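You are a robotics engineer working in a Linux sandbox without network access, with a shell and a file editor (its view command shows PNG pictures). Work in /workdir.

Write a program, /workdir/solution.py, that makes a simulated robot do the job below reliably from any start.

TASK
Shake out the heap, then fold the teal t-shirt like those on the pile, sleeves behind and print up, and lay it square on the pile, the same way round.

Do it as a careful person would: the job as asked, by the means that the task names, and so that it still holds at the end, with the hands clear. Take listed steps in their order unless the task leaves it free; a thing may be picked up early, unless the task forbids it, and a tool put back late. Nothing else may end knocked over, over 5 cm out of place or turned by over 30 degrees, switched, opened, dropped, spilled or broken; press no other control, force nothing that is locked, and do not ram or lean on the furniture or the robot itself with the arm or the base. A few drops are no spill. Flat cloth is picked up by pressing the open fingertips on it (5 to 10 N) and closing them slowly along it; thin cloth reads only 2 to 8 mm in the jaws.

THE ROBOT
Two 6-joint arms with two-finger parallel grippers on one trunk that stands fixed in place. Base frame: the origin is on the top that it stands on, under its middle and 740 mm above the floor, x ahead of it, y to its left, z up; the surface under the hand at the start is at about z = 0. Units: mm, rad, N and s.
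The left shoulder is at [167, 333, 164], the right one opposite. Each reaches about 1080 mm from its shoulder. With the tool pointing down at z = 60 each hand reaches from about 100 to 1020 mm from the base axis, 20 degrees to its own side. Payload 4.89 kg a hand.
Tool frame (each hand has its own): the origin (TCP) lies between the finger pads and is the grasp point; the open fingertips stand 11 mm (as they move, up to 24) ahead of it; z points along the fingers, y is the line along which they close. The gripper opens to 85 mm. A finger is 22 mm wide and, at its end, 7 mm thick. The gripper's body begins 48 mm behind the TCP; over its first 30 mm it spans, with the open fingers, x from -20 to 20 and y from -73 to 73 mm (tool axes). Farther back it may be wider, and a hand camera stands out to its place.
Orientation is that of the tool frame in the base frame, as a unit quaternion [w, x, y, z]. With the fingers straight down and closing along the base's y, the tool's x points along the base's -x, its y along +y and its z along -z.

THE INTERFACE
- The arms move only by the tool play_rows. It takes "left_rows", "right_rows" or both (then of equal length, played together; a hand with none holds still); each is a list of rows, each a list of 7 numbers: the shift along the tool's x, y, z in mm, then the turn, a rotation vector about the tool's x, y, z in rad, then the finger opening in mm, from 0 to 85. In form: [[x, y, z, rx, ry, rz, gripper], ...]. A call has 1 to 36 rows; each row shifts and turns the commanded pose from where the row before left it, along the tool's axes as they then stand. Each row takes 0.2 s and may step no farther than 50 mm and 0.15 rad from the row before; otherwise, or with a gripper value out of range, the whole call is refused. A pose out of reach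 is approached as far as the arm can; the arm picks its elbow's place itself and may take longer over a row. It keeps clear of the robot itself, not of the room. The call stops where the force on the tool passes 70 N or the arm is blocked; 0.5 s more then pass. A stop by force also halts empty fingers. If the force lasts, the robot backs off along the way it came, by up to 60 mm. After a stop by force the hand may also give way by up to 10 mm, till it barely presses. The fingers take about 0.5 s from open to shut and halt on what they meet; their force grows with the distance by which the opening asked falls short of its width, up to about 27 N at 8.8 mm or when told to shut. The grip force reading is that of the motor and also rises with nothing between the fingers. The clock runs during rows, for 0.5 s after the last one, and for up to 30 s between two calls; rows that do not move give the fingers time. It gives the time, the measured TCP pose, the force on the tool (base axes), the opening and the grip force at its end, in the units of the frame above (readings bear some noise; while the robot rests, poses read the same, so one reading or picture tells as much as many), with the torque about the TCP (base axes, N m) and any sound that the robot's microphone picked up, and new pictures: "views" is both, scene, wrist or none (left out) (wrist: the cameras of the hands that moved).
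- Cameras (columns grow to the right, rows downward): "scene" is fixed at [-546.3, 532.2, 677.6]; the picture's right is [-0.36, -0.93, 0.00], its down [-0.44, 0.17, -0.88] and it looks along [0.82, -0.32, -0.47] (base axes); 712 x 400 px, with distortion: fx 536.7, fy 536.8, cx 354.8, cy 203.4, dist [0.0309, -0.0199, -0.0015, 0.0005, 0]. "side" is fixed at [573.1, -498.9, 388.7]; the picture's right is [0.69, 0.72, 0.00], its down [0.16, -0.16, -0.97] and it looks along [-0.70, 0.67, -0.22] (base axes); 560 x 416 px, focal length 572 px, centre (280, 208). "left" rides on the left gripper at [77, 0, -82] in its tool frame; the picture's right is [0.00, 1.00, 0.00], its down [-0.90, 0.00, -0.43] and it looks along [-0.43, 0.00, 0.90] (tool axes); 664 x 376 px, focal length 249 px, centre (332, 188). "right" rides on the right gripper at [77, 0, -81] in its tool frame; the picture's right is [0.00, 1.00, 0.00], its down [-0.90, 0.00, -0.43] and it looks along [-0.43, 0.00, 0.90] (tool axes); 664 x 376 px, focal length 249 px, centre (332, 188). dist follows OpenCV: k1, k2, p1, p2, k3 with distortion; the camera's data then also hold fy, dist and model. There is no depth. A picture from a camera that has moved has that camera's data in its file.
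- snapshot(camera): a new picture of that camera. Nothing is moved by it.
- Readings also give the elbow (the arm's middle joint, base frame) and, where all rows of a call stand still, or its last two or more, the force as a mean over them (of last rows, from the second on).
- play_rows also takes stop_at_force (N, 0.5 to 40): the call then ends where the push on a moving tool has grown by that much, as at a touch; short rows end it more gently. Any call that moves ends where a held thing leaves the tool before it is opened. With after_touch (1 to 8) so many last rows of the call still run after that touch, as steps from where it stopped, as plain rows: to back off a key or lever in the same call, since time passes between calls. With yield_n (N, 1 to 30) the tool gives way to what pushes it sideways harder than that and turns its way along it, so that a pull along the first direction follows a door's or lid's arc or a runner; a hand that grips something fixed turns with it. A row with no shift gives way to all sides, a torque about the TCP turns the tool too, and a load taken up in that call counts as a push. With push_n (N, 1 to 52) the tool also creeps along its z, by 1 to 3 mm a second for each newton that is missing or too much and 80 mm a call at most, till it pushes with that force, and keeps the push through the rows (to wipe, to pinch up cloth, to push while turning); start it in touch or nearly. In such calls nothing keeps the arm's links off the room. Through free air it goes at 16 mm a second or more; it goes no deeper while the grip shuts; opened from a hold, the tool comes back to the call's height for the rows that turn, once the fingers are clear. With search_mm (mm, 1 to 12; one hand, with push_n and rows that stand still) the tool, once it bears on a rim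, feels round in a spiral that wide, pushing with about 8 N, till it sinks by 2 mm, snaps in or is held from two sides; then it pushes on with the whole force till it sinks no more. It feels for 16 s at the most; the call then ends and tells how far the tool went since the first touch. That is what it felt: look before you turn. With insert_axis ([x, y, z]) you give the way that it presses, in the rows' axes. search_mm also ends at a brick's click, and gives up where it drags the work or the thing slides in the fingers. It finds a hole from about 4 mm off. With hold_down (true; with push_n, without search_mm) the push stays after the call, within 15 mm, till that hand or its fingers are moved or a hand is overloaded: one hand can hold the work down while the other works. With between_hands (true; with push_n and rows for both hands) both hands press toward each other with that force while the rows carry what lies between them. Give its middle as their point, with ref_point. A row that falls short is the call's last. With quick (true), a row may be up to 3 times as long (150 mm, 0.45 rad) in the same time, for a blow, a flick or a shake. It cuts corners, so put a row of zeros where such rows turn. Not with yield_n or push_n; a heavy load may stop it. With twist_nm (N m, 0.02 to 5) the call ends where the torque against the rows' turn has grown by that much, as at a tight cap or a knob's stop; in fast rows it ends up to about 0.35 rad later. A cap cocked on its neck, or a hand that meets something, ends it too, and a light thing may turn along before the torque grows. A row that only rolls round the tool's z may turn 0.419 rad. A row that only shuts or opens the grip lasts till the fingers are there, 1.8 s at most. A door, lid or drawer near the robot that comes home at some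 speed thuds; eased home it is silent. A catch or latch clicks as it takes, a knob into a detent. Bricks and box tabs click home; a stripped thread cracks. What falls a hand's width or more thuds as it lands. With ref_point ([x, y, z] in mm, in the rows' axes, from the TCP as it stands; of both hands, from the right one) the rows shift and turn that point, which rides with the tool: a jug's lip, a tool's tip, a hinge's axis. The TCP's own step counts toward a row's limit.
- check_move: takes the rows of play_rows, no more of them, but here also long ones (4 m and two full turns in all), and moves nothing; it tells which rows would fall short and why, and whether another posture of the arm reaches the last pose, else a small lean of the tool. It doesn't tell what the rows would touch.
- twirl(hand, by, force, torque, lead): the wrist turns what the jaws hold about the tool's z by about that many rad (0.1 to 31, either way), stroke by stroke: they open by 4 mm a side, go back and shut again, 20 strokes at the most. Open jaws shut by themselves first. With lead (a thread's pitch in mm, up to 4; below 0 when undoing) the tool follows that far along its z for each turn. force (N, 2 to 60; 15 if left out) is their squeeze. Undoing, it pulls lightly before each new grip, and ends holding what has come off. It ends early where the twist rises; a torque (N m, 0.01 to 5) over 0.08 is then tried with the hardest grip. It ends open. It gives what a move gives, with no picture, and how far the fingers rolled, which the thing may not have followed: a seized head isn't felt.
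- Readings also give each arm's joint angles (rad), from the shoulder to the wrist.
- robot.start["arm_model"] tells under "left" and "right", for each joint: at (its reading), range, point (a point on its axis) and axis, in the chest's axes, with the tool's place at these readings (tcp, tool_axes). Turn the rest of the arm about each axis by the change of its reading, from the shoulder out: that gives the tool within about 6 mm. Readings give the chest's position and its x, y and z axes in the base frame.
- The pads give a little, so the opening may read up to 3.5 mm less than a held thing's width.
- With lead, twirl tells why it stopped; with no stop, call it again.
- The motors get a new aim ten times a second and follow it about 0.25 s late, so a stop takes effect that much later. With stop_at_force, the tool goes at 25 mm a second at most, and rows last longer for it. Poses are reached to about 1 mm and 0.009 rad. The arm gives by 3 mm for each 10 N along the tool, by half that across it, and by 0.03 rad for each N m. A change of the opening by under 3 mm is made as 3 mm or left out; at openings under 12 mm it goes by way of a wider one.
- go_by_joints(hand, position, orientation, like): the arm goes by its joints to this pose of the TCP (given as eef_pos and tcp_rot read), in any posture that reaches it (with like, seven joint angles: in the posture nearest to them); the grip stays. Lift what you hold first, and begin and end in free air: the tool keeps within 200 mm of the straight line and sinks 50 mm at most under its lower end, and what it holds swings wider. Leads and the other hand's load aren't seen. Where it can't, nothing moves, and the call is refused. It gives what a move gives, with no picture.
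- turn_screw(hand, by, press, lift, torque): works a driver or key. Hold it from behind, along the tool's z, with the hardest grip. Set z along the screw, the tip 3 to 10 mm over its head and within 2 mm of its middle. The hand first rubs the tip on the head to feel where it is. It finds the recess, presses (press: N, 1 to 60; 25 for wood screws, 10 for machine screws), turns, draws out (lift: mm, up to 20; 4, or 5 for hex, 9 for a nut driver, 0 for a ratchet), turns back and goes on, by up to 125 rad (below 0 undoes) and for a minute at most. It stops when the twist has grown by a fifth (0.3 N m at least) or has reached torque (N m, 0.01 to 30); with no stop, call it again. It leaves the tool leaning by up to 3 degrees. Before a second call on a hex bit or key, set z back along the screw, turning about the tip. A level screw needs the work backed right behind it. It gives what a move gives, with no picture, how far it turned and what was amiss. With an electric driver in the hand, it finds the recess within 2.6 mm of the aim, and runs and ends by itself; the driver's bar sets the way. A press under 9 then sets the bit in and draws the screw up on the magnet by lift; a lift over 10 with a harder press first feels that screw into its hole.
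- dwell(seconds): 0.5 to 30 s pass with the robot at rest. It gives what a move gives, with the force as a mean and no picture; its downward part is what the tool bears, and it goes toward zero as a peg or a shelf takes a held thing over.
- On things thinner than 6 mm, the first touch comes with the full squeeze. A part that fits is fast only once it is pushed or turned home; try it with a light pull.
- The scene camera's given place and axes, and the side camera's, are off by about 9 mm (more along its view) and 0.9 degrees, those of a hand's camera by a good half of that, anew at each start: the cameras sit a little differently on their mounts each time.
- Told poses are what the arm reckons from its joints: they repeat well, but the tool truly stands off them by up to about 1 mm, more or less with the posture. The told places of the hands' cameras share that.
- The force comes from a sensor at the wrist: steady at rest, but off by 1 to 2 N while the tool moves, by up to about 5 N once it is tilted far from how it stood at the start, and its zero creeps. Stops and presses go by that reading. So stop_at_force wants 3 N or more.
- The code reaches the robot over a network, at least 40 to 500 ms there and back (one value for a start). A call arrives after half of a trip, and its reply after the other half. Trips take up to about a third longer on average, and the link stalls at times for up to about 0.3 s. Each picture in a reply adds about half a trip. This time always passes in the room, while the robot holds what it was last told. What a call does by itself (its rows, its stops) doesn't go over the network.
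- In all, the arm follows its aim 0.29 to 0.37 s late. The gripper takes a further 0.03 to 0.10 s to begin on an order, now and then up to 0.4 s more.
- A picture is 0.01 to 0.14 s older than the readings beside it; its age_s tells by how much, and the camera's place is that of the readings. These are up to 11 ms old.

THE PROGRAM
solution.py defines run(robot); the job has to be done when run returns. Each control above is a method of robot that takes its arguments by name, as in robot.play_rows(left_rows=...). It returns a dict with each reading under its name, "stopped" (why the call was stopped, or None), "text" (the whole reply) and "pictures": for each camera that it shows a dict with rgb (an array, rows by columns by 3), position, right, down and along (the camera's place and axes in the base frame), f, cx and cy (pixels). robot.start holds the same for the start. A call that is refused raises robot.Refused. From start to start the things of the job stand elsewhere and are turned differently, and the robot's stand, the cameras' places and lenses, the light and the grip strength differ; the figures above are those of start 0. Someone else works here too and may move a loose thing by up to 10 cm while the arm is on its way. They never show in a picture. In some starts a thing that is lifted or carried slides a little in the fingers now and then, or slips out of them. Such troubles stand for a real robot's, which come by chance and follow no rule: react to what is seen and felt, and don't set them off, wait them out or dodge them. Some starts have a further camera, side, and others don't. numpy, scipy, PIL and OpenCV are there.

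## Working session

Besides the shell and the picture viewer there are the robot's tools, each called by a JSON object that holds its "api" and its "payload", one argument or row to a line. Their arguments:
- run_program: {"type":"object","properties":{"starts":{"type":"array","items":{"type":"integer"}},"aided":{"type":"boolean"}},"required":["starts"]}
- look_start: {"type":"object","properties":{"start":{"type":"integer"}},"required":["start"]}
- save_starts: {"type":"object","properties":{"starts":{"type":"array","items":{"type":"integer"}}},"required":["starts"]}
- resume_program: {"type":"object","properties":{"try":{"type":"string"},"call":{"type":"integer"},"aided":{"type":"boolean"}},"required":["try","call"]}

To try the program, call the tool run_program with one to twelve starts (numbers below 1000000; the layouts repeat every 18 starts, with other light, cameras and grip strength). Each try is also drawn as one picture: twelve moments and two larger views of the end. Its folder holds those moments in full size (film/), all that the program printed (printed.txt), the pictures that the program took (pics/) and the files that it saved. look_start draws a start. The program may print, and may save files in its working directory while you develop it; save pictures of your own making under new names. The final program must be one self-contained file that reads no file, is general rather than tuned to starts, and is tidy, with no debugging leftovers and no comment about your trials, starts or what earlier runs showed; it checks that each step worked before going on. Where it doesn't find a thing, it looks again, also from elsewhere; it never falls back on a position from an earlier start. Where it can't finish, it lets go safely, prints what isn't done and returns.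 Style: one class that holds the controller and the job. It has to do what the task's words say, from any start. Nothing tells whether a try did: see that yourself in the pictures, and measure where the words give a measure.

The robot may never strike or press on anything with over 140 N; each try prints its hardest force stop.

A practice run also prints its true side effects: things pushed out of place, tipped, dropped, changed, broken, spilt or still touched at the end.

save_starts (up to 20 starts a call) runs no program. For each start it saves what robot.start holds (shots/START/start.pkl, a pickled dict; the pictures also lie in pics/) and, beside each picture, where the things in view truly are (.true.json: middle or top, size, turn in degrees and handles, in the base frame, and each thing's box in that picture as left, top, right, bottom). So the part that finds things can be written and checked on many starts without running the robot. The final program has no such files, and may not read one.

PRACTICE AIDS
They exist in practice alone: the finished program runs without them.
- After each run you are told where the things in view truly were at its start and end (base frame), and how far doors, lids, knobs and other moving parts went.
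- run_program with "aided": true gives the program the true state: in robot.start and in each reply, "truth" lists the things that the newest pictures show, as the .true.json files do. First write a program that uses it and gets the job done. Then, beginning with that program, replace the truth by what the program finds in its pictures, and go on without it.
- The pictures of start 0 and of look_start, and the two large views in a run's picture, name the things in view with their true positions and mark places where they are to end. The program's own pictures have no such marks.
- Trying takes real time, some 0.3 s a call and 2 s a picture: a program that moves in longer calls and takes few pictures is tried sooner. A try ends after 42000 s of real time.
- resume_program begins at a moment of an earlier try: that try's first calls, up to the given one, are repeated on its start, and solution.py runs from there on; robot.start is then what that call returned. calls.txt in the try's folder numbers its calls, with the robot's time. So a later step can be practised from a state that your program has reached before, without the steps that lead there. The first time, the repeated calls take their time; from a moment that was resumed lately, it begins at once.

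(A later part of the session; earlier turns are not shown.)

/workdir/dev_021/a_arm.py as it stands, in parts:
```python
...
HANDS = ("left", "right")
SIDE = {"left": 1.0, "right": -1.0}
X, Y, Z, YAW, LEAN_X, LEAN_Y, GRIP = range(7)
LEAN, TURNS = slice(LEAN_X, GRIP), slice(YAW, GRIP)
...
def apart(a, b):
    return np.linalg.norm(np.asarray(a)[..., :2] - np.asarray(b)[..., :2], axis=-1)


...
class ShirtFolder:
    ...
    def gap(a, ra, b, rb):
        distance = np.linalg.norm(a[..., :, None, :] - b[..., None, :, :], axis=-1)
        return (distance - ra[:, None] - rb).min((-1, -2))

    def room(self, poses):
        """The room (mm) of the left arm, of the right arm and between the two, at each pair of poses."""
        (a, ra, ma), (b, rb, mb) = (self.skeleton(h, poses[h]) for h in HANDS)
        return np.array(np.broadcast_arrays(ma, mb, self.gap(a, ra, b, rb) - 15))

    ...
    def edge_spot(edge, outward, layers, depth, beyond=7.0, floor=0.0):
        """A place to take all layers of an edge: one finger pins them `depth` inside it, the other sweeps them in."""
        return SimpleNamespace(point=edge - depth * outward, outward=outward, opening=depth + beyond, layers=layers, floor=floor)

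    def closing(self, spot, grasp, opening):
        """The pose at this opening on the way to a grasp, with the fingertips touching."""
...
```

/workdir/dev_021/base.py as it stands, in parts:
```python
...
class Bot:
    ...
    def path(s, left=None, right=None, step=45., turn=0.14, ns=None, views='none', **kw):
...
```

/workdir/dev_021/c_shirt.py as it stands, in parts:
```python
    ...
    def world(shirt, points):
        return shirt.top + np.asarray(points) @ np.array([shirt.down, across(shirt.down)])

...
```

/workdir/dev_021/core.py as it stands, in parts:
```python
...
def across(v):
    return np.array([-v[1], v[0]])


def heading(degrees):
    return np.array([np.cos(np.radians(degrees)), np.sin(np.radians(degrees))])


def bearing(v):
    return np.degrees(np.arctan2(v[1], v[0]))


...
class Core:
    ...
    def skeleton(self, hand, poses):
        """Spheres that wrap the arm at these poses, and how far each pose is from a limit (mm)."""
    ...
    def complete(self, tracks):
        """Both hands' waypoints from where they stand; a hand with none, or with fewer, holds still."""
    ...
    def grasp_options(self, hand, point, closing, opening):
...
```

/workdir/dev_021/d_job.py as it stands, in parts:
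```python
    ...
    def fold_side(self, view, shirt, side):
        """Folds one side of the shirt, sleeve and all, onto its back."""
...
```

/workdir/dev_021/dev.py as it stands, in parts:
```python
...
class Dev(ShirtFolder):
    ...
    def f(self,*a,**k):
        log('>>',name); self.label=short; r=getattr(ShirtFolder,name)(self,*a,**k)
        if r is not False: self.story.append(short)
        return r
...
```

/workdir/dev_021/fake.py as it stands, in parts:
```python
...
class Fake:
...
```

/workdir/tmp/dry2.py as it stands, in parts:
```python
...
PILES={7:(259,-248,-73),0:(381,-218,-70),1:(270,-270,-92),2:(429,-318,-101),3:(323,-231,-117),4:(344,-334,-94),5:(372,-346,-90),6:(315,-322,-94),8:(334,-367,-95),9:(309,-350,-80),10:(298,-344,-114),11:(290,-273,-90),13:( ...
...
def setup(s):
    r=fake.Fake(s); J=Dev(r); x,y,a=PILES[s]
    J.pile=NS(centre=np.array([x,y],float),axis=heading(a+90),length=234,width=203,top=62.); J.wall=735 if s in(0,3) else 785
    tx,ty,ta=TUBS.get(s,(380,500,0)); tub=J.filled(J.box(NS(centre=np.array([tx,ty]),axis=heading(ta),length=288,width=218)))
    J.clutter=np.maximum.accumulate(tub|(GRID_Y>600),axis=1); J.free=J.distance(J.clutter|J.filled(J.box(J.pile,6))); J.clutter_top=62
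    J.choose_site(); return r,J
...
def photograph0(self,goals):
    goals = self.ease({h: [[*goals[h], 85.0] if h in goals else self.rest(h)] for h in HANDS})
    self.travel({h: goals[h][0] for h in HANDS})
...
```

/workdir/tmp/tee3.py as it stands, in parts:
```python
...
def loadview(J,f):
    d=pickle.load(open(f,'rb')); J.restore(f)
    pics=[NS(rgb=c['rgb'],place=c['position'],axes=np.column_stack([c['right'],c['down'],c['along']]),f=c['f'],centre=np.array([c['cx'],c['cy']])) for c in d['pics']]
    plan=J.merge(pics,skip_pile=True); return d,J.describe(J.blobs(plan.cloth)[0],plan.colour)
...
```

```bash
cd /workdir; ls runs/015_start1 runs/015_start4 | tr '\n' ' '; XR="(100,560)" YR="(-520,-100)" python3 dev/looks.py tmp/a.png 3 0.9 runs/015_start1:-1 runs/015_start4:-1 runs/015_start5:-1 runs/021_start13:12 runs/021_start43:-1 runs/021_start14:-1 && echo ok; for s in 13 43 19 14; do echo s$s; grep -A24 ">> put_on_pile" runs/021_start$s/log.txt | grep -v "   T" | tail -7 | cut -c1-250; done
```

```text
runs/015_start1: calls.txt film.png log.txt look01.pkl look02.pkl look03.pkl look04.pkl look05.pkl look06.pkl look07.pkl look08.pkl look09.pkl look10.pkl look11.pkl printed.txt solution.py  runs/015_start4: calls.txt film.png log.txt look01.pkl look02.pkl look03.pkl look04.pkl look05.pkl look06.pkl look07.pkl look08.pkl look09.pkl look10.pkl look11.pkl look12.pkl look13.pkl printed.txt solution.py ok
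s13
#140 t=231.1 w=4310  l:[231.7,-296.5,82.1,-71.8,-5.5,-27.6] F[0.8,-3.2,1.3] M[0.22,-0.1,0.06] g6.7 r:[237.2,-461.1,83.1,109.6,-9.8,-37.8] F[1.3,1.3,5.5] M[0.57,-0.25,-0.07] g6.7
#141 t=236.3 w=4552  l:[177.8,-298.2,126.5,-65.9,-39.9,-42.4] F[-0.7,-2.1,0.7] M[0.2,-0.14,-0.06] g29.1 r:[183.1,-464.1,125.4,126,-8.1,-49.5] F[-0.5,-1,3.1] M[0.5,-0.21,-0.08] g28.5
#143 t=238.6 w=4555  l:[429,-44.9,419.8,0,-18.4,-14.5] F[-0.7,-1,-0.1] M[0.12,-0.13,0.02] g85.1 r:[429.5,-375.3,420.6,-0.1,-17.8,-0.2] F[-0.5,-0.8,0.2] M[0.11,-0.1,-0.1] g85.1
dump 12 end
placing 25.8 32.7 1.0 [4.9, -20.3]
TROUBLE the shirt doesn't lie square on the pile
#144 t=239.9 w=4556  l:[429.4,-45.1,418.9,0,-18.2,-14.2] F[-0.6,-0.2,-0.2] M[0.01,-0.11,0.05] g85.1 r:[429.1,-375.5,420.1,-0.1,-17.9,0.0] F[-0.6,-0.6,0.3] M[0.07,-0.12,-0.08] g85.1
s43
#160 t=281.5 w=4516  l:[163.6,-196.1,81.7,-42.5,6.3,-14.8] F[2.7,0.4,1.6] M[-0.12,0.15,-0.04] g7.2 r:[215.2,-349.6,82.2,115.2,6,-24.6] F[0.6,2.5,1.2] M[-0.04,-0.08,-0.02] g7.5
#161 t=285.7 w=4675  l:[111.7,-212.6,126.8,-39.7,-6.4,-31.5] F[1.8,1.3,0.7] M[-0.16,0.22,-0.11] g29.6 r:[163.3,-366,125.7,135.7,2.7,-37.6] F[-0.3,2.4,-0.1] M[-0.26,-0.06,0.0] g29.6
#163 t=288.9 w=4679  l:[376.5,80.1,419.7,-0.1,-17.8,-14.0] F[1,0.6,0.5] M[-0.09,0.12,0.0] g85.2 r:[375.9,-249.9,420.1,0.1,-17.9,0.2] F[-0.1,0.6,-0.2] M[-0.1,-0.03,0.03] g85.2
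dump 12 end
placing 22.1 37.0 1.0 [-1.6, 1.6]
TROUBLE the shirt doesn't lie square on the pile
#164 t=291.1 w=4681  l:[376.6,80.2,419.7,-0.1,-17.8,-14.1] F[1,0.5,0.3] M[-0.09,0.12,-0.01] g85.2 r:[376.7,-250.8,420.3,0.1,-17.9,0.2] F[0,0.3,-0.1] M[-0.05,-0.01,0.01] g85.2
s19
NOT PERMITTED
run 204 of 197
#209 t=366.0 w=5750  l:[397.7,-194,307.7,-38.6,20.3,-0.3] F[-0.8,-5.5,-0.9] M[0.13,0.06,-0.17] g7.2 r:[401,-353.2,308.7,-52.3,20.3,0.6] F[1.5,6.5,-0.7] M[-0.17,-0.01,-0.2] g7.6
#210 t=369.2 w=5835  l:[194.3,-195.4,87.3,-24.6,0.4,-19.9] F[-1.4,-6.8,0.6] M[-0.02,-0.03,-0.26] g7.2 r:[194.7,-353,87.3,-51.6,6,-29.7] F[0.8,8,1.0] M[0.06,-0.35,0.06] g7.6
#211 t=372.5 w=5921  l:[158.7,-193.7,79.5,-21.5,-4.9,-26.9] F[-0.2,0.7,1.0] M[0.03,-0.03,0.0] g29.6 r:[162.9,-354.6,78.8,-51,7.1,-33.7] F[-0.6,0.6,1.6] M[-0.24,-0.37,0.15] g30.0 right hand out of reach, approached as far as the arm can: row 6 (row 6:
TROUBLE a hand fell short
#212 t=373.8 w=5944  l:[159.1,-194.2,160.1,-21.5,-4.9,-26.9] F[-1.2,0.7,0.6] M[-0.02,-0.14,0.04] g29.3 r:[162.1,-354.1,158.9,-50.8,7,-33.5] F[-3,0.3,-1.1] M[-0.21,-0.37,0.21] g30.0
s14
#146 t=286.2 w=4852  l:[213.3,-93.2,80.1,-128.5,18.3,-9.6] F[-0.1,-0.4,0.9] M[-0.04,-0.09,0.05] g7.3 r:[133.8,-243.3,80.5,66,15,-15.8] F[0.4,0.8,0.4] M[-0.05,-0.11,-0.05] g7.6
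#147 t=290.1 w=4962  l:[174.7,-73.1,124.8,-122.9,-2.6,0.8] F[-0.5,-0.1,0.0] M[-0.02,-0.06,-0.01] g29.0 r:[95.2,-222.1,125.7,71.7,-4.4,-9.2] F[-0.3,0.6,-0.3] M[-0.12,-0.05,0.01] g29.7
#149 t=292.8 w=4966  l:[360.3,124.1,419.9,0.2,-18.1,-14.0] F[0,0.2,-1.2] M[-0.08,0.06,0.0] g85.1 r:[361.5,-206.1,420.3,-0.2,-17.7,-0.2] F[0.4,-0.1,-0.2] M[-0.03,0.09,0.0] g85.1
dump 12 end
placing 22.3 19.7 1.1 [2.6, -10.1]
RESULT None
#151 t=295.5 w=4969  l:[309.4,47.5,79.8,-10.1,0.1,-39.8] F[-0.3,1,-0.9] M[-0.21,0.02,0.07] g85.1 r:[295.9,-216.1,260,-0.1,-14,0.0] F[0.1,-0.4,0.3] M[0.03,0.04,0.0] g85.1
```

View /workdir/tmp/a.png

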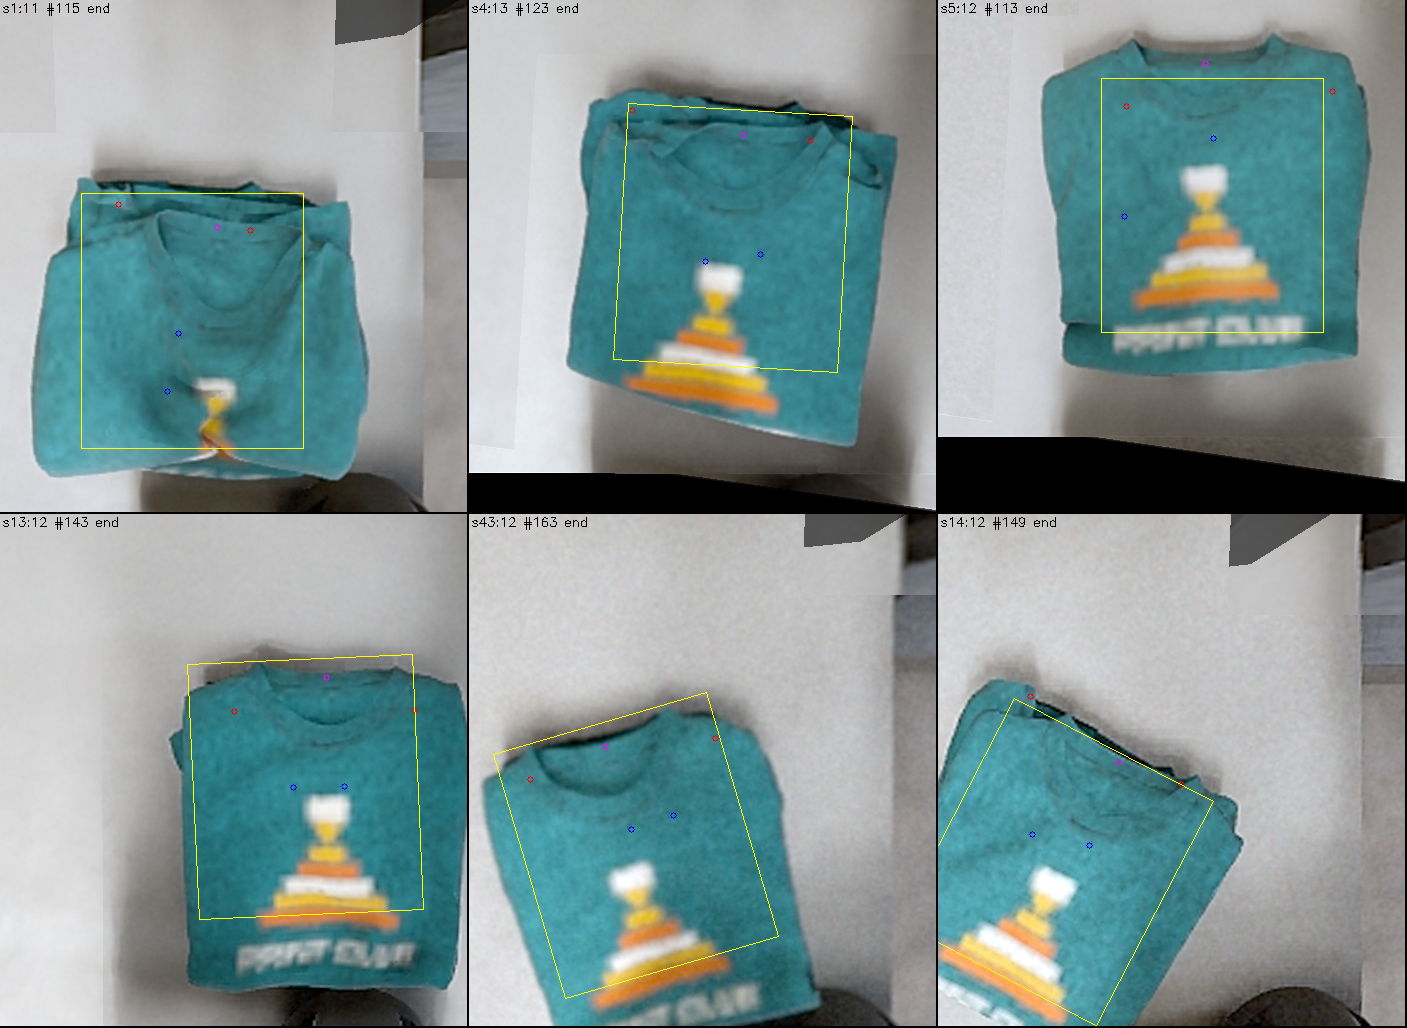

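```bash
cd /workdir; XR="(40,800)" YR="(-480,560)" python3 dev/looks.py tmp/a.png 3 2.0 runs/021_start16:8,9 runs/021_start22:11,12 runs/021_start18:-2 runs/021_start21:-1 && echo ok; grep -n -A14 ">> fold_side" runs/021_start22/log.txt | grep -v "   T" | tail -32 | cut -c1-220
```

```text
ok
295-#150 t=283.5 w=5193  l:[450.8,214.9,489.2,-0.3,-8.9,-0.1] F[0.1,0.5,0.1] M[-0.12,0.02,0.01] g84.8 r:[450.5,-66.8,489.7,0.1,-9.2,0.2] F[-0.4,0.6,0.3] M[-0.09,-0.07,-0.02] g84.8
297-#152 t=285.3 w=5196  l:[340.5,264.4,490.9,0.4,-23.8,-0.2] F[1.2,1,1.3] M[-0.19,0.02,0.03] g84.8 r:[340.2,-114.8,490.7,0,-23.5,0.3] F[0.2,-0.1,1.2] M[0.01,-0.02,-0.06] g84.8
--
303:>> fold_side
304-TROUBLE the shirt lies out of reach
305-#153 t=287.0 w=5197  l:[340.1,264.5,490.6,0.2,-24.1,0.1] F[1,0.5,1.1] M[-0.12,0,-0.01] g84.8 r:[339.9,-114.7,490.2,0.1,-23.8,0.2] F[0,0.1,0.7] M[-0.02,-0.03,-0.05] g84.8
307-#155 t=288.6 w=5199  l:[450.1,214.8,490.6,-0.2,-8.9,-0.2] F[0.3,0.6,0.2] M[-0.12,0.03,0.01] g84.8 r:[449.7,-65.4,489.4,-0,-9.1,-0.3] F[-0.1,0.6,0.7] M[-0.09,-0.02,-0.02] g84.8
309-#157 t=291.3 w=5201  l:[341,265.1,490,0.2,-24.1,-0.2] F[0.9,0.7,1.5] M[-0.14,-0.05,0.03] g84.8 r:[341.1,-113.9,490.5,-0.4,-24.2,0.2] F[0.8,-0.1,1.0] M[0,0.05,-0.08] g84.8
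311-dump 13 fold!
312-LOOK area 135004.0 open 0.7 top 27.0 ink 0
313-misfit ['left'] 1432.0 8.0 0.0
314-edges [101, 103, 103, 101, 101] [-139, -263, -168, -173, -175]
315:>> fold_side
316-TROUBLE the shirt lies out of reach
317-#158 t=293.9 w=5204  l:[340.1,265.2,490,0.2,-24.1,-0.2] F[1,0.8,1.4] M[-0.19,-0.02,0.04] g84.8 r:[340.7,-114.9,490.6,-0.4,-24.2,0.2] F[0.2,0.3,0.4] M[-0.04,-0.01,-0.03] g84.8
319-#160 t=295.2 w=5205  l:[450.2,214.2,490.1,0.1,-9.2,0.3] F[0.8,0.4,0.1] M[-0.1,0.09,0.01] g84.8 r:[449.6,-64.9,490.4,0.2,-9.1,-0.0] F[0.1,0.6,-0.1] M[-0.09,-0.03,0.0] g84.8
321-#162 t=297.9 w=5208  l:[340.9,265.4,489.2,0,-23.7,-0.2] F[1.1,0.7,1.4] M[-0.15,0.01,0.04] g84.8 r:[340,-114.4,489,-0.2,-23.5,-0.1] F[0.4,0.2,0.4] M[-0.03,0.04,-0.03] g84.8
323-dump 14 fold!
324-LOOK area 135024.0 open 0.7 top 27.0 ink 0
325-misfit ['left'] 1476.0 8.0 0.0
326-edges [101, 103, 104, 102, 101] [-139, -263, -168, -172, -174]
327:>> fold_side
328-TROUBLE the shirt lies out of reach
329-#163 t=299.6 w=5210  l:[340.9,265.3,489.2,0,-23.7,-0.2] F[1.1,0.6,1.5] M[-0.14,0,0.03] g84.8 r:[340,-114.4,489,-0.2,-23.5,0.0] F[0.4,0.6,0.7] M[-0.07,0.02,-0.02] g84.8
331-#165 t=301.1 w=5212  l:[449.4,214.4,489.2,-0.1,-9.2,0.2] F[0.7,0.5,-0.6] M[-0.14,0.08,0.03] g84.8 r:[450.4,-64.5,489.8,0.3,-9.2,-0.0] F[0.4,0.3,0.5] M[-0.04,0.02,-0.01] g84.8
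333-#167 t=302.9 w=5214  l:[340.5,265.2,490.4,-0.1,-23.4,-0.4] F[0.7,0.5,1.4] M[-0.1,-0.03,-0.01] g84.8 r:[338.6,-115.2,490.2,-0.1,-23.5,0.5] F[-0.1,0.4,1.2] M[-0.07,-0.06,-0.02] g84.8
335-dump 15 fold!
336-LOOK area 135096.0 open 0.7 top 27.0 ink 0
337-misfit ['left'] 1436.0 8.0 0.0
338-edges [101, 103, 104, 102, 101] [-139, -263, -168, -173, -174]
339-TROUBLE the shirt lies out of reach
340-#168 t=304.5 w=5215  l:[340.7,265.2,490.3,-0.1,-23.7,-0.2] F[0.8,0.6,1.1] M[-0.11,-0.02,0.02] g84.8 r:[339.2,-115.3,490.6,-0.1,-23.8,0.1] F[0.3,0.3,0.8] M[-0.05,0.01,-0.03] g84.8
```

View /workdir/tmp/a.png

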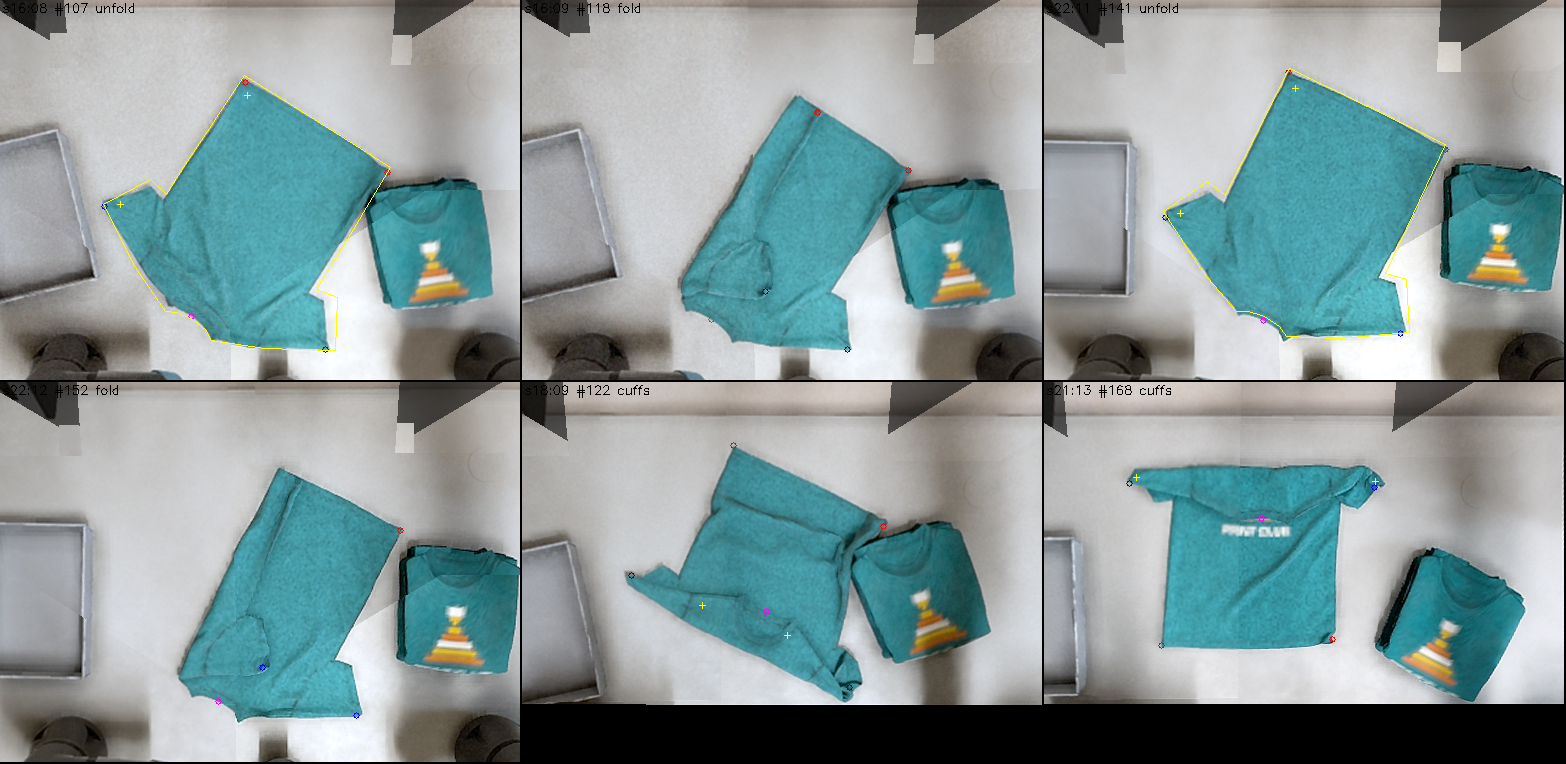

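```bash
cd /workdir; cat > tmp/why.py <<'E'
import sys; A=sys.argv[1:]; sys.argv=['x']; sys.path.insert(0,'/workdir/tmp')
exec(open('/workdir/tmp/tee3.py').read().split("if __name__=='__main__':\n  r,J")[0])
r,J=setup(5); d,v=loadview(J,A[0]); sh=J.frame
J.photograph0({h:(450,J.middle+140*SIDE[h],490,0,-9,0) for h in HANDS})
_go=Dev.grasp_options
def go(J,h,s):
    o=_go(J,h,s); print('  opt',h,s.point.round(),len(o[0]),sorted(set(o[0][:,YAW].round().tolist())) if len(o[0]) else ''); return o
Dev.grasp_options=go
_e=Dev.ease
def e(J,t,o=None):
    a=_e(J,t,o); f=J.complete(a,o); R=J.room(f); print('  ease',[f[h][0,[0,1,3]].round().tolist() for h in HANDS],R.round().astype(int).tolist()); return a
Dev.ease=e
_r=Dev.route
def ro(J,*a,**k):
    w=_r(J,*a,**k); print('  route',bool(w)); return w
Dev.route=ro
print(J.fold_side(v,sh,-1))
E
python3 tmp/why.py /workdir/runs/021_start22/look12.pkl | head -24
```

```text
  opt left [ 165. -139.] 28 [-218.0, -206.0, -194.0, -38.0, -26.0, -14.0]
  opt right [ 498. -210.] 0 
  opt right [ 165. -139.] 40 [-38.0, -26.0, -14.0, 142.0, 154.0, 166.0]
  opt left [ 498. -210.] 0 
  opt left [ 193. -131.] 35 [-218.0, -206.0, -194.0, -38.0, -26.0, -14.0]
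  opt right [ 498. -210.] 0 
  opt right [ 193. -131.] 41 [-38.0, -26.0, -14.0, 142.0, 154.0, 166.0]
  opt left [ 498. -210.] 0 
  opt left [ 165. -139.] 28 [-218.0, -206.0, -194.0, -38.0, -26.0, -14.0]
  opt right [ 473. -197.] 0 
  opt right [ 165. -139.] 40 [-38.0, -26.0, -14.0, 142.0, 154.0, 166.0]
  opt left [ 473. -197.] 0 
  opt left [ 220. -127.] 41 [-218.0, -206.0, -194.0, -38.0, -26.0, -14.0]
  opt right [ 498. -210.] 0 
  opt right [ 220. -127.] 41 [-38.0, -26.0, -14.0, 142.0, 154.0, 166.0]
  opt left [ 498. -210.] 0 
  opt left [ 198. -131.] 35 [-218.0, -206.0, -194.0, -38.0, -26.0, -14.0]
  opt right [ 464. -192.] 0 
  opt right [ 198. -131.] 41 [-38.0, -26.0, -14.0, 142.0, 154.0, 166.0]
  opt left [ 464. -192.] 0 
False
```

```bash
cd /workdir; cat > tmp/lean.py <<'E'
import sys; sys.argv=['x']; sys.path.insert(0,'/workdir/tmp')
from dry2 import *
for s in sorted(PILES):
    r=fake.Fake(s); J=Dev(r); x,y,a=PILES[s]; J.wall=780
    ax=heading(a+90); go=-ax; c=np.array([x,y])-80*ax
    out=[]
    for lean in (-15,0,15,30,45):
        best=None
        for sl,sr,fl,fr in itertools.product(range(0,45,4),range(0,45,4),(0,),(0,-180)):
            P={h:np.array([*(c+SIDE[h]*79*across(ax)),82,bearing(ax)-90*SIDE[h]+f,*(lean*go-side*across(ax)),20]) for h,side,f in zip(HANDS,(sl,sr),(fl,fr))}
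            cost=sl*sl+sr*sr
            if best is None or cost<best[0]:
                if J.room(P).min()>0: best=cost,sl,sr,fr
        out.append('%d:%s'%(lean,best and best[1:]))
    print(s,round(apart(P['right'],J.base['right'])),*[o.replace(' ','').ljust(18) for o in out])
E
python3 tmp/lean.py; for s in 1 4; do grep -A16 ">> put_on_pile" runs/015_start$s/log.txt | cut -c1-230; done
```

```text
0 291 -15:(0,0,0)        0:(0,0,0)          15:(0,0,0)         30:(0,0,0)         45:(0,0,0)        
1 147 -15:(24,32,0)      0:(4,16,0)         15:(0,12,0)        30:(0,4,0)         45:(0,0,0)        
2 278 -15:(0,0,0)        0:(0,0,0)          15:(0,0,0)         30:(0,0,0)         45:(0,0,0)        
3 220 -15:(0,0,0)        0:(0,0,0)          15:(0,0,0)         30:(0,0,0)         45:(0,0,0)        
4 199 -15:None           0:(4,16,0)         15:(0,4,0)         30:(0,0,0)         45:(0,0,0)        
5 232 -15:None           0:(0,12,0)         15:(0,0,0)         30:(0,0,0)         45:(0,0,0)        
6 171 -15:None           0:(8,20,0)         15:(0,12,0)        30:(0,4,0)         45:(0,0,0)        
7 163 -15:None           0:(12,24,0)        15:(8,20,0)        30:(8,8,0)         45:(0,0,0)        
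8 188 -15:None           0:(20,24,0)        15:(4,16,0)        30:(0,4,0)         45:(0,0,0)        
9 185 -15:None           0:None             15:(28,36,0)       30:(12,24,0)       45:(0,8,0)        
10 138 -15:(16,28,0)      0:(8,20,0)         15:(4,16,0)        30:(0,12,0)        45:(0,0,0)        
11 165 -15:(28,36,0)      0:(8,12,0)         15:(0,8,0)         30:(0,0,0)         45:(0,0,0)        
13 178 -15:None           0:None             15:(24,32,0)       30:(12,24,0)       45:(0,8,0)        
14 203 -15:(0,4,0)        0:(4,0,-180)       15:(8,8,-180)      30:(0,12,0)        45:(4,16,0)       
15 335 -15:(4,4,0)        0:(0,0,0)          15:(0,0,0)         30:(0,0,0)         45:(0,0,0)        
16 192 -15:None           0:(8,20,0)         15:(4,8,0)         30:(0,0,0)         45:(0,0,0)        
17 157 -15:None           0:(8,20,0)         15:(4,16,0)        30:(0,8,0)         45:(0,0,0)        
>> put_on_pile
PINCH ('left', [292, 246, 0, -109, 7, 21, 0]) ('right', [224, 77, 0, 71, 2, 6, 0])
#107 t=224.9 w=5694  l:[271.7,250.7,29.8,-108.7,16.7,17.3] F[0.1,-0.9,0.7] M[0.09,0.02,0.09] g43.2 r:[204.2,82.2,25.6,71.5,11.7,2.0] F[-0.1,1.2,-0.2] M[-0.18,0.02,-0.01] g42.8
   T [[242,242,29],[213,120,14],[317,174,22],[327,135,13]] [212,160,2] 0.3 48.0
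#108 t=226.6 w=5783  l:[270.8,252.4,7.7,-108.6,16.7,17.4] F[0,-1.1,1.1] M[0.1,-0.02,0.1] g43.6 r:[204,83.9,4.5,71.2,11.6,2.5] F[-0.5,0.4,1.2] M[-0.14,-0.05,-0.04] g42.8
   T [[241,244,9],[213,119,13],[316,175,21],[326,135,13]] [212,160,2] 0.3 48.0
#109 t=228.9 w=5925  l:[284.5,249.3,8.8,-108.4,24.3,15.4] F[-1.1,-1.2,4.6] M[0.03,-0.01,0.07] g6.4 r:[214.6,82.2,5.9,71,19,-0.0] F[-1.4,1.6,6.5] M[-0.1,-0.12,0.0] g8.8
   T [[266,234,16],[218,120,17],[315,176,21],[325,136,13]] [217,158,8] 0.3 48.0
#110 t=232.7 w=6144  l:[326,7.4,290.9,-99.6,-23.3,3.3] F[-0.1,1,1.3] M[-0.14,-0.16,0.03] g5.2 r:[288.5,-170.5,292.3,80.9,-24.2,0.0] F[0.5,1.9,-0.7] M[-0.25,0.03,0.08] g4.4
   T [[326,-11,309],[296,-131,299],[315,-55,181],[301,-78,169]] [292,-98,301] 0.1 323.0
run 205 of 190
#112 t=234.4 w=6243  l:[144.7,-184.3,292,-89.9,-35,0.1] F[-0.1,1.5,1.1] M[-0.18,-0.19,0.09] g5.2 r:[134.9,-365.7,292.1,90.1,-35.1,-0.2] F[2,2.6,-0.1] M[-0.33,0.07,0.16] g4.4
   T [[151,-203,309],[140,-326,301],[193,-252,190],[194,-274,185]] [128,-293,304] 0.1 325.0
#113 t=236.9 w=6402  l:[349.2,-185.1,78.3,-90,-35.2,-0.2] F[-1.5,1.3,1.7] M[-0.14,-0.29,0.06] g5.2 r:[340.4,-366.4,78.9,90.2,-35.2,-0.2] F[-0.2,1.9,0.0] M[-0.24,-0.03,0.12] g4.4
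   T [[356,-204,95],[348,-328,84],[261,-260,74],[211,-251,85]] [343,-297,94] 0.2 119.0
#114 t=238.7 w=6482  l:[371.2,-184.8,131.4,-90,-35.2,-0.2] F[-0.6,1.2,1.0] M[-0.12,-0.18,0.06] g31.2 r:[361.9,-366.6,132.4,89.7,-35.1,0.1] F[0.6,1.5,-0.5] M[-0.19,0.06,0.11] g30.4
   T [[376,-207,86],[353,-325,68],[260,-261,74],[208,-251,84]] [355,-296,76] 0.3 117.0
>> put_on_pile
PINCH ('left', [314, 175, 0, -116, 0, 0, 0]) ('right', [228, 16, 0, 64, 0, 0, 0])
#115 t=254.5 w=7157  l:[295.2,184.6,27.7,-115.8,9.2,-4.5] F[0.5,0.2,-0.6] M[-0.05,0.04,0.0] g43.2 r:[208.6,26.9,29,63.7,9,-4.5] F[0.2,-0.2,0.5] M[0.06,0.04,-0.01] g42.8
   T [[298,182,29],[208,56,7],[330,94,21],[312,31,7]] [233,111,2] 0.3 51.0
#116 t=256.4 w=7183  l:[293.9,184,3.1,-115.8,9.2,-4.7] F[0.2,0.2,0.5] M[-0.05,-0.01,0.0] g43.2 r:[208.2,24.9,2.5,64.3,9.1,-4.4] F[-0.3,-0.3,3.4] M[0,-0.04,0.0] g42.8
   T [[297,181,11],[208,56,7],[330,94,21],[312,31,7]] [233,111,2] 0.3 51.0
#117 t=258.8 w=7233  l:[304.7,178.7,6.6,-115.8,16.2,-7.8] F[-1.2,-1.1,7.7] M[-0.16,-0.12,0.0] g6.0 r:[218.9,20.5,6.3,64.5,16.5,-7.7] F[-0.8,1.9,8.0] M[-0.02,-0.03,0.01] g4.8
   T [[303,182,17],[217,46,17],[327,96,22],[308,33,7]] [244,105,6] 0.3 51.0
#118 t=261.8 w=7295  l:[375.5,-61.5,293.3,-104.4,-24.6,0.2] F[-0.1,-0.4,-0.4] M[-0.03,-0.1,-0.02] g4.4 r:[322.9,-236.1,294.1,75.5,-25.1,0.3] F[2.4,0.2,-0.8] M[-0.03,0.25,0.02] g4.4
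   T [[381,-59,301],[327,-212,306],[361,-127,200],[327,-178,207]] [339,-149,302] 0.1 317.0
run 207 of 192
#120 t=263.8 w=7336  l:[222.7,-240.6,292.9,-93.1,-35.3,1.9] F[-0.2,0.5,1.0] M[-0.13,-0.22,0.03] g4.4 r:[203.9,-419.6,293.8,86.3,-34.8,1.8] F[1.3,-0.2,-0.9] M[0.03,0.12,0.01] g4.4
   T [[229,-238,300],[207,-397,308],[226,-311,197],[203,-363,203]] [205,-333,303] 0.1 317.0
#121 t=266.4 w=7397  l:[429.9,-250.6,81.3,-93.5,-34.7,2.2] F[-1.2,0.1,1.9] M[-0.09,-0.16,0.01] g4.8 r:[411.2,-430.9,79.6,86.9,-34.9,2.0] F[1,0.5,-0.2] M[-0.05,0.13,0.05] g4.4
   T [[437,-248,89],[418,-408,94],[325,-313,68],[332,-363,79]] [414,-345,95] 0.3 105.0
#122 t=268.4 w=7433  l:[452.8,-252.4,134,-93.3,-34.8,2.1] F[0.1,0.5,0.6] M[-0.08,-0.06,0.06] g30.8 r:[432.4,-432.6,132.8,86.9,-34.9,2.1] F[1.8,-0.5,-0.6] M[0.06,0.22,0.02] g30.4
   T [[461,-247,65],[434,-407,77],[325,-313,68],[331,-362,80]] [438,-347,77] 0.3 101.0
```

```bash
cd /workdir; cat > tmp/lean2.py <<'E'
import sys; sys.argv=['x']; sys.path.insert(0,'/workdir/tmp')
from dry2 import *
r=fake.Fake(5); J=Dev(r); J.wall=780
for ang in (0,-15,-30):
  print('angle',ang,'   y=',*['%6d'%y for y in range(20,301,40)])
  for x in (130,160,190,220,250,280):
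    out=[]
    for y in range(20,301,40):
        sh=NS(top=np.array([x,y],float),down=heading(ang))
        sp=[J.edge_spot(J.world(sh,(8,74*s)),-sh.down,7,38) for s in (1,-1)]
        (pa,a,ra,ca),(pb,b,rb,cb)=[J.grasp_options(h,s) for h,s in zip(HANDS,sp)]
        best=None
        if len(pa) and len(pb):
            A=np.array([J.closing(sp[0],p,0) for p in pa]); B=np.array([J.closing(sp[1],p,0) for p in pb])
            a2,_,ma=J.skeleton('left',A); b2,_,mb=J.skeleton('right',B)
            room=np.minimum(J.gap(a[:,None],ra,b[None],rb),J.gap(a2[:,None],ra,b2[None],rb))-12
            room=np.minimum(room,np.minimum(ma[:,None],mb[None]))
            c=np.where(room>0,ca[:,None]+cb[None],1e9); i,j=np.unravel_index(c.argmin(),c.shape)
            if c[i,j]<1e8: best='%d/%d'%(np.linalg.norm(pa[i][LEAN])+.5,np.linalg.norm(pb[j][LEAN])+.5)
        out.append((best or '-').rjust(6))
    print('   x=',x,'    ',*out)
E
python3 tmp/lean2.py
```

```text
angle 0    y=     20     60    100    140    180    220    260    300
   x= 130         0/0    0/0  13/13  22/22      -      -      -      -
   x= 160         0/0    0/0   13/0  22/13      -      -      -      -
   x= 190         0/0    0/0    6/0   13/0  22/13      -      -      -
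   x= 220         0/0    0/0    6/0   13/0  22/13      -      -      -
   x= 250         0/0    0/0    0/0   13/0  22/13      -      -      -
   x= 280         0/0    0/0    0/0    6/0   13/0  22/13      -      -
angle -15    y=     20     60    100    140    180    220    260    300
   x= 130         0/6   0/22      -      -      -      -      -      -
   x= 160         0/0    0/0  13/13  22/22      -      -      -      -
   x= 190         0/0    0/0   13/0  22/13      -      -      -      -
   x= 220         0/0    0/0    6/0   13/0  22/13      -      -      -
   x= 250         0/0    0/0    0/0   13/0  22/13      -      -      -
   x= 280         0/0    0/0    0/0    0/0   13/0  22/13      -      -
angle -30    y=     20     60    100    140    180    220    260    300
   x= 130        0/22      -      -      -      -      -      -      -
   x= 160         0/0   0/13      -      -      -      -      -      -
   x= 190         0/0    0/0    6/6      -      -      -      -      -
   x= 220         0/0    0/0    0/0   13/0      -      -      -      -
   x= 250         0/0    0/0    0/0   13/0  22/13      -      -      -
   x= 280         0/0    0/0    0/0    0/0   22/0   22/0  22/22      -
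```

```bash
cd /workdir
PAD=1 XR="(60,790)" YR="(-300,500)" python3 dev/looks.py tmp/a.png 5 2.1 runs/021_start17 runs/021_start18 && python3 dev/looks.py tmp/b.png 5 2.2 runs/021_start21:2,3,4,6,7,8,9,10,11,12 runs/021_start28:2,3,4,5,6,7,8,9,10,11 && echo ok
```

```text
ok
```

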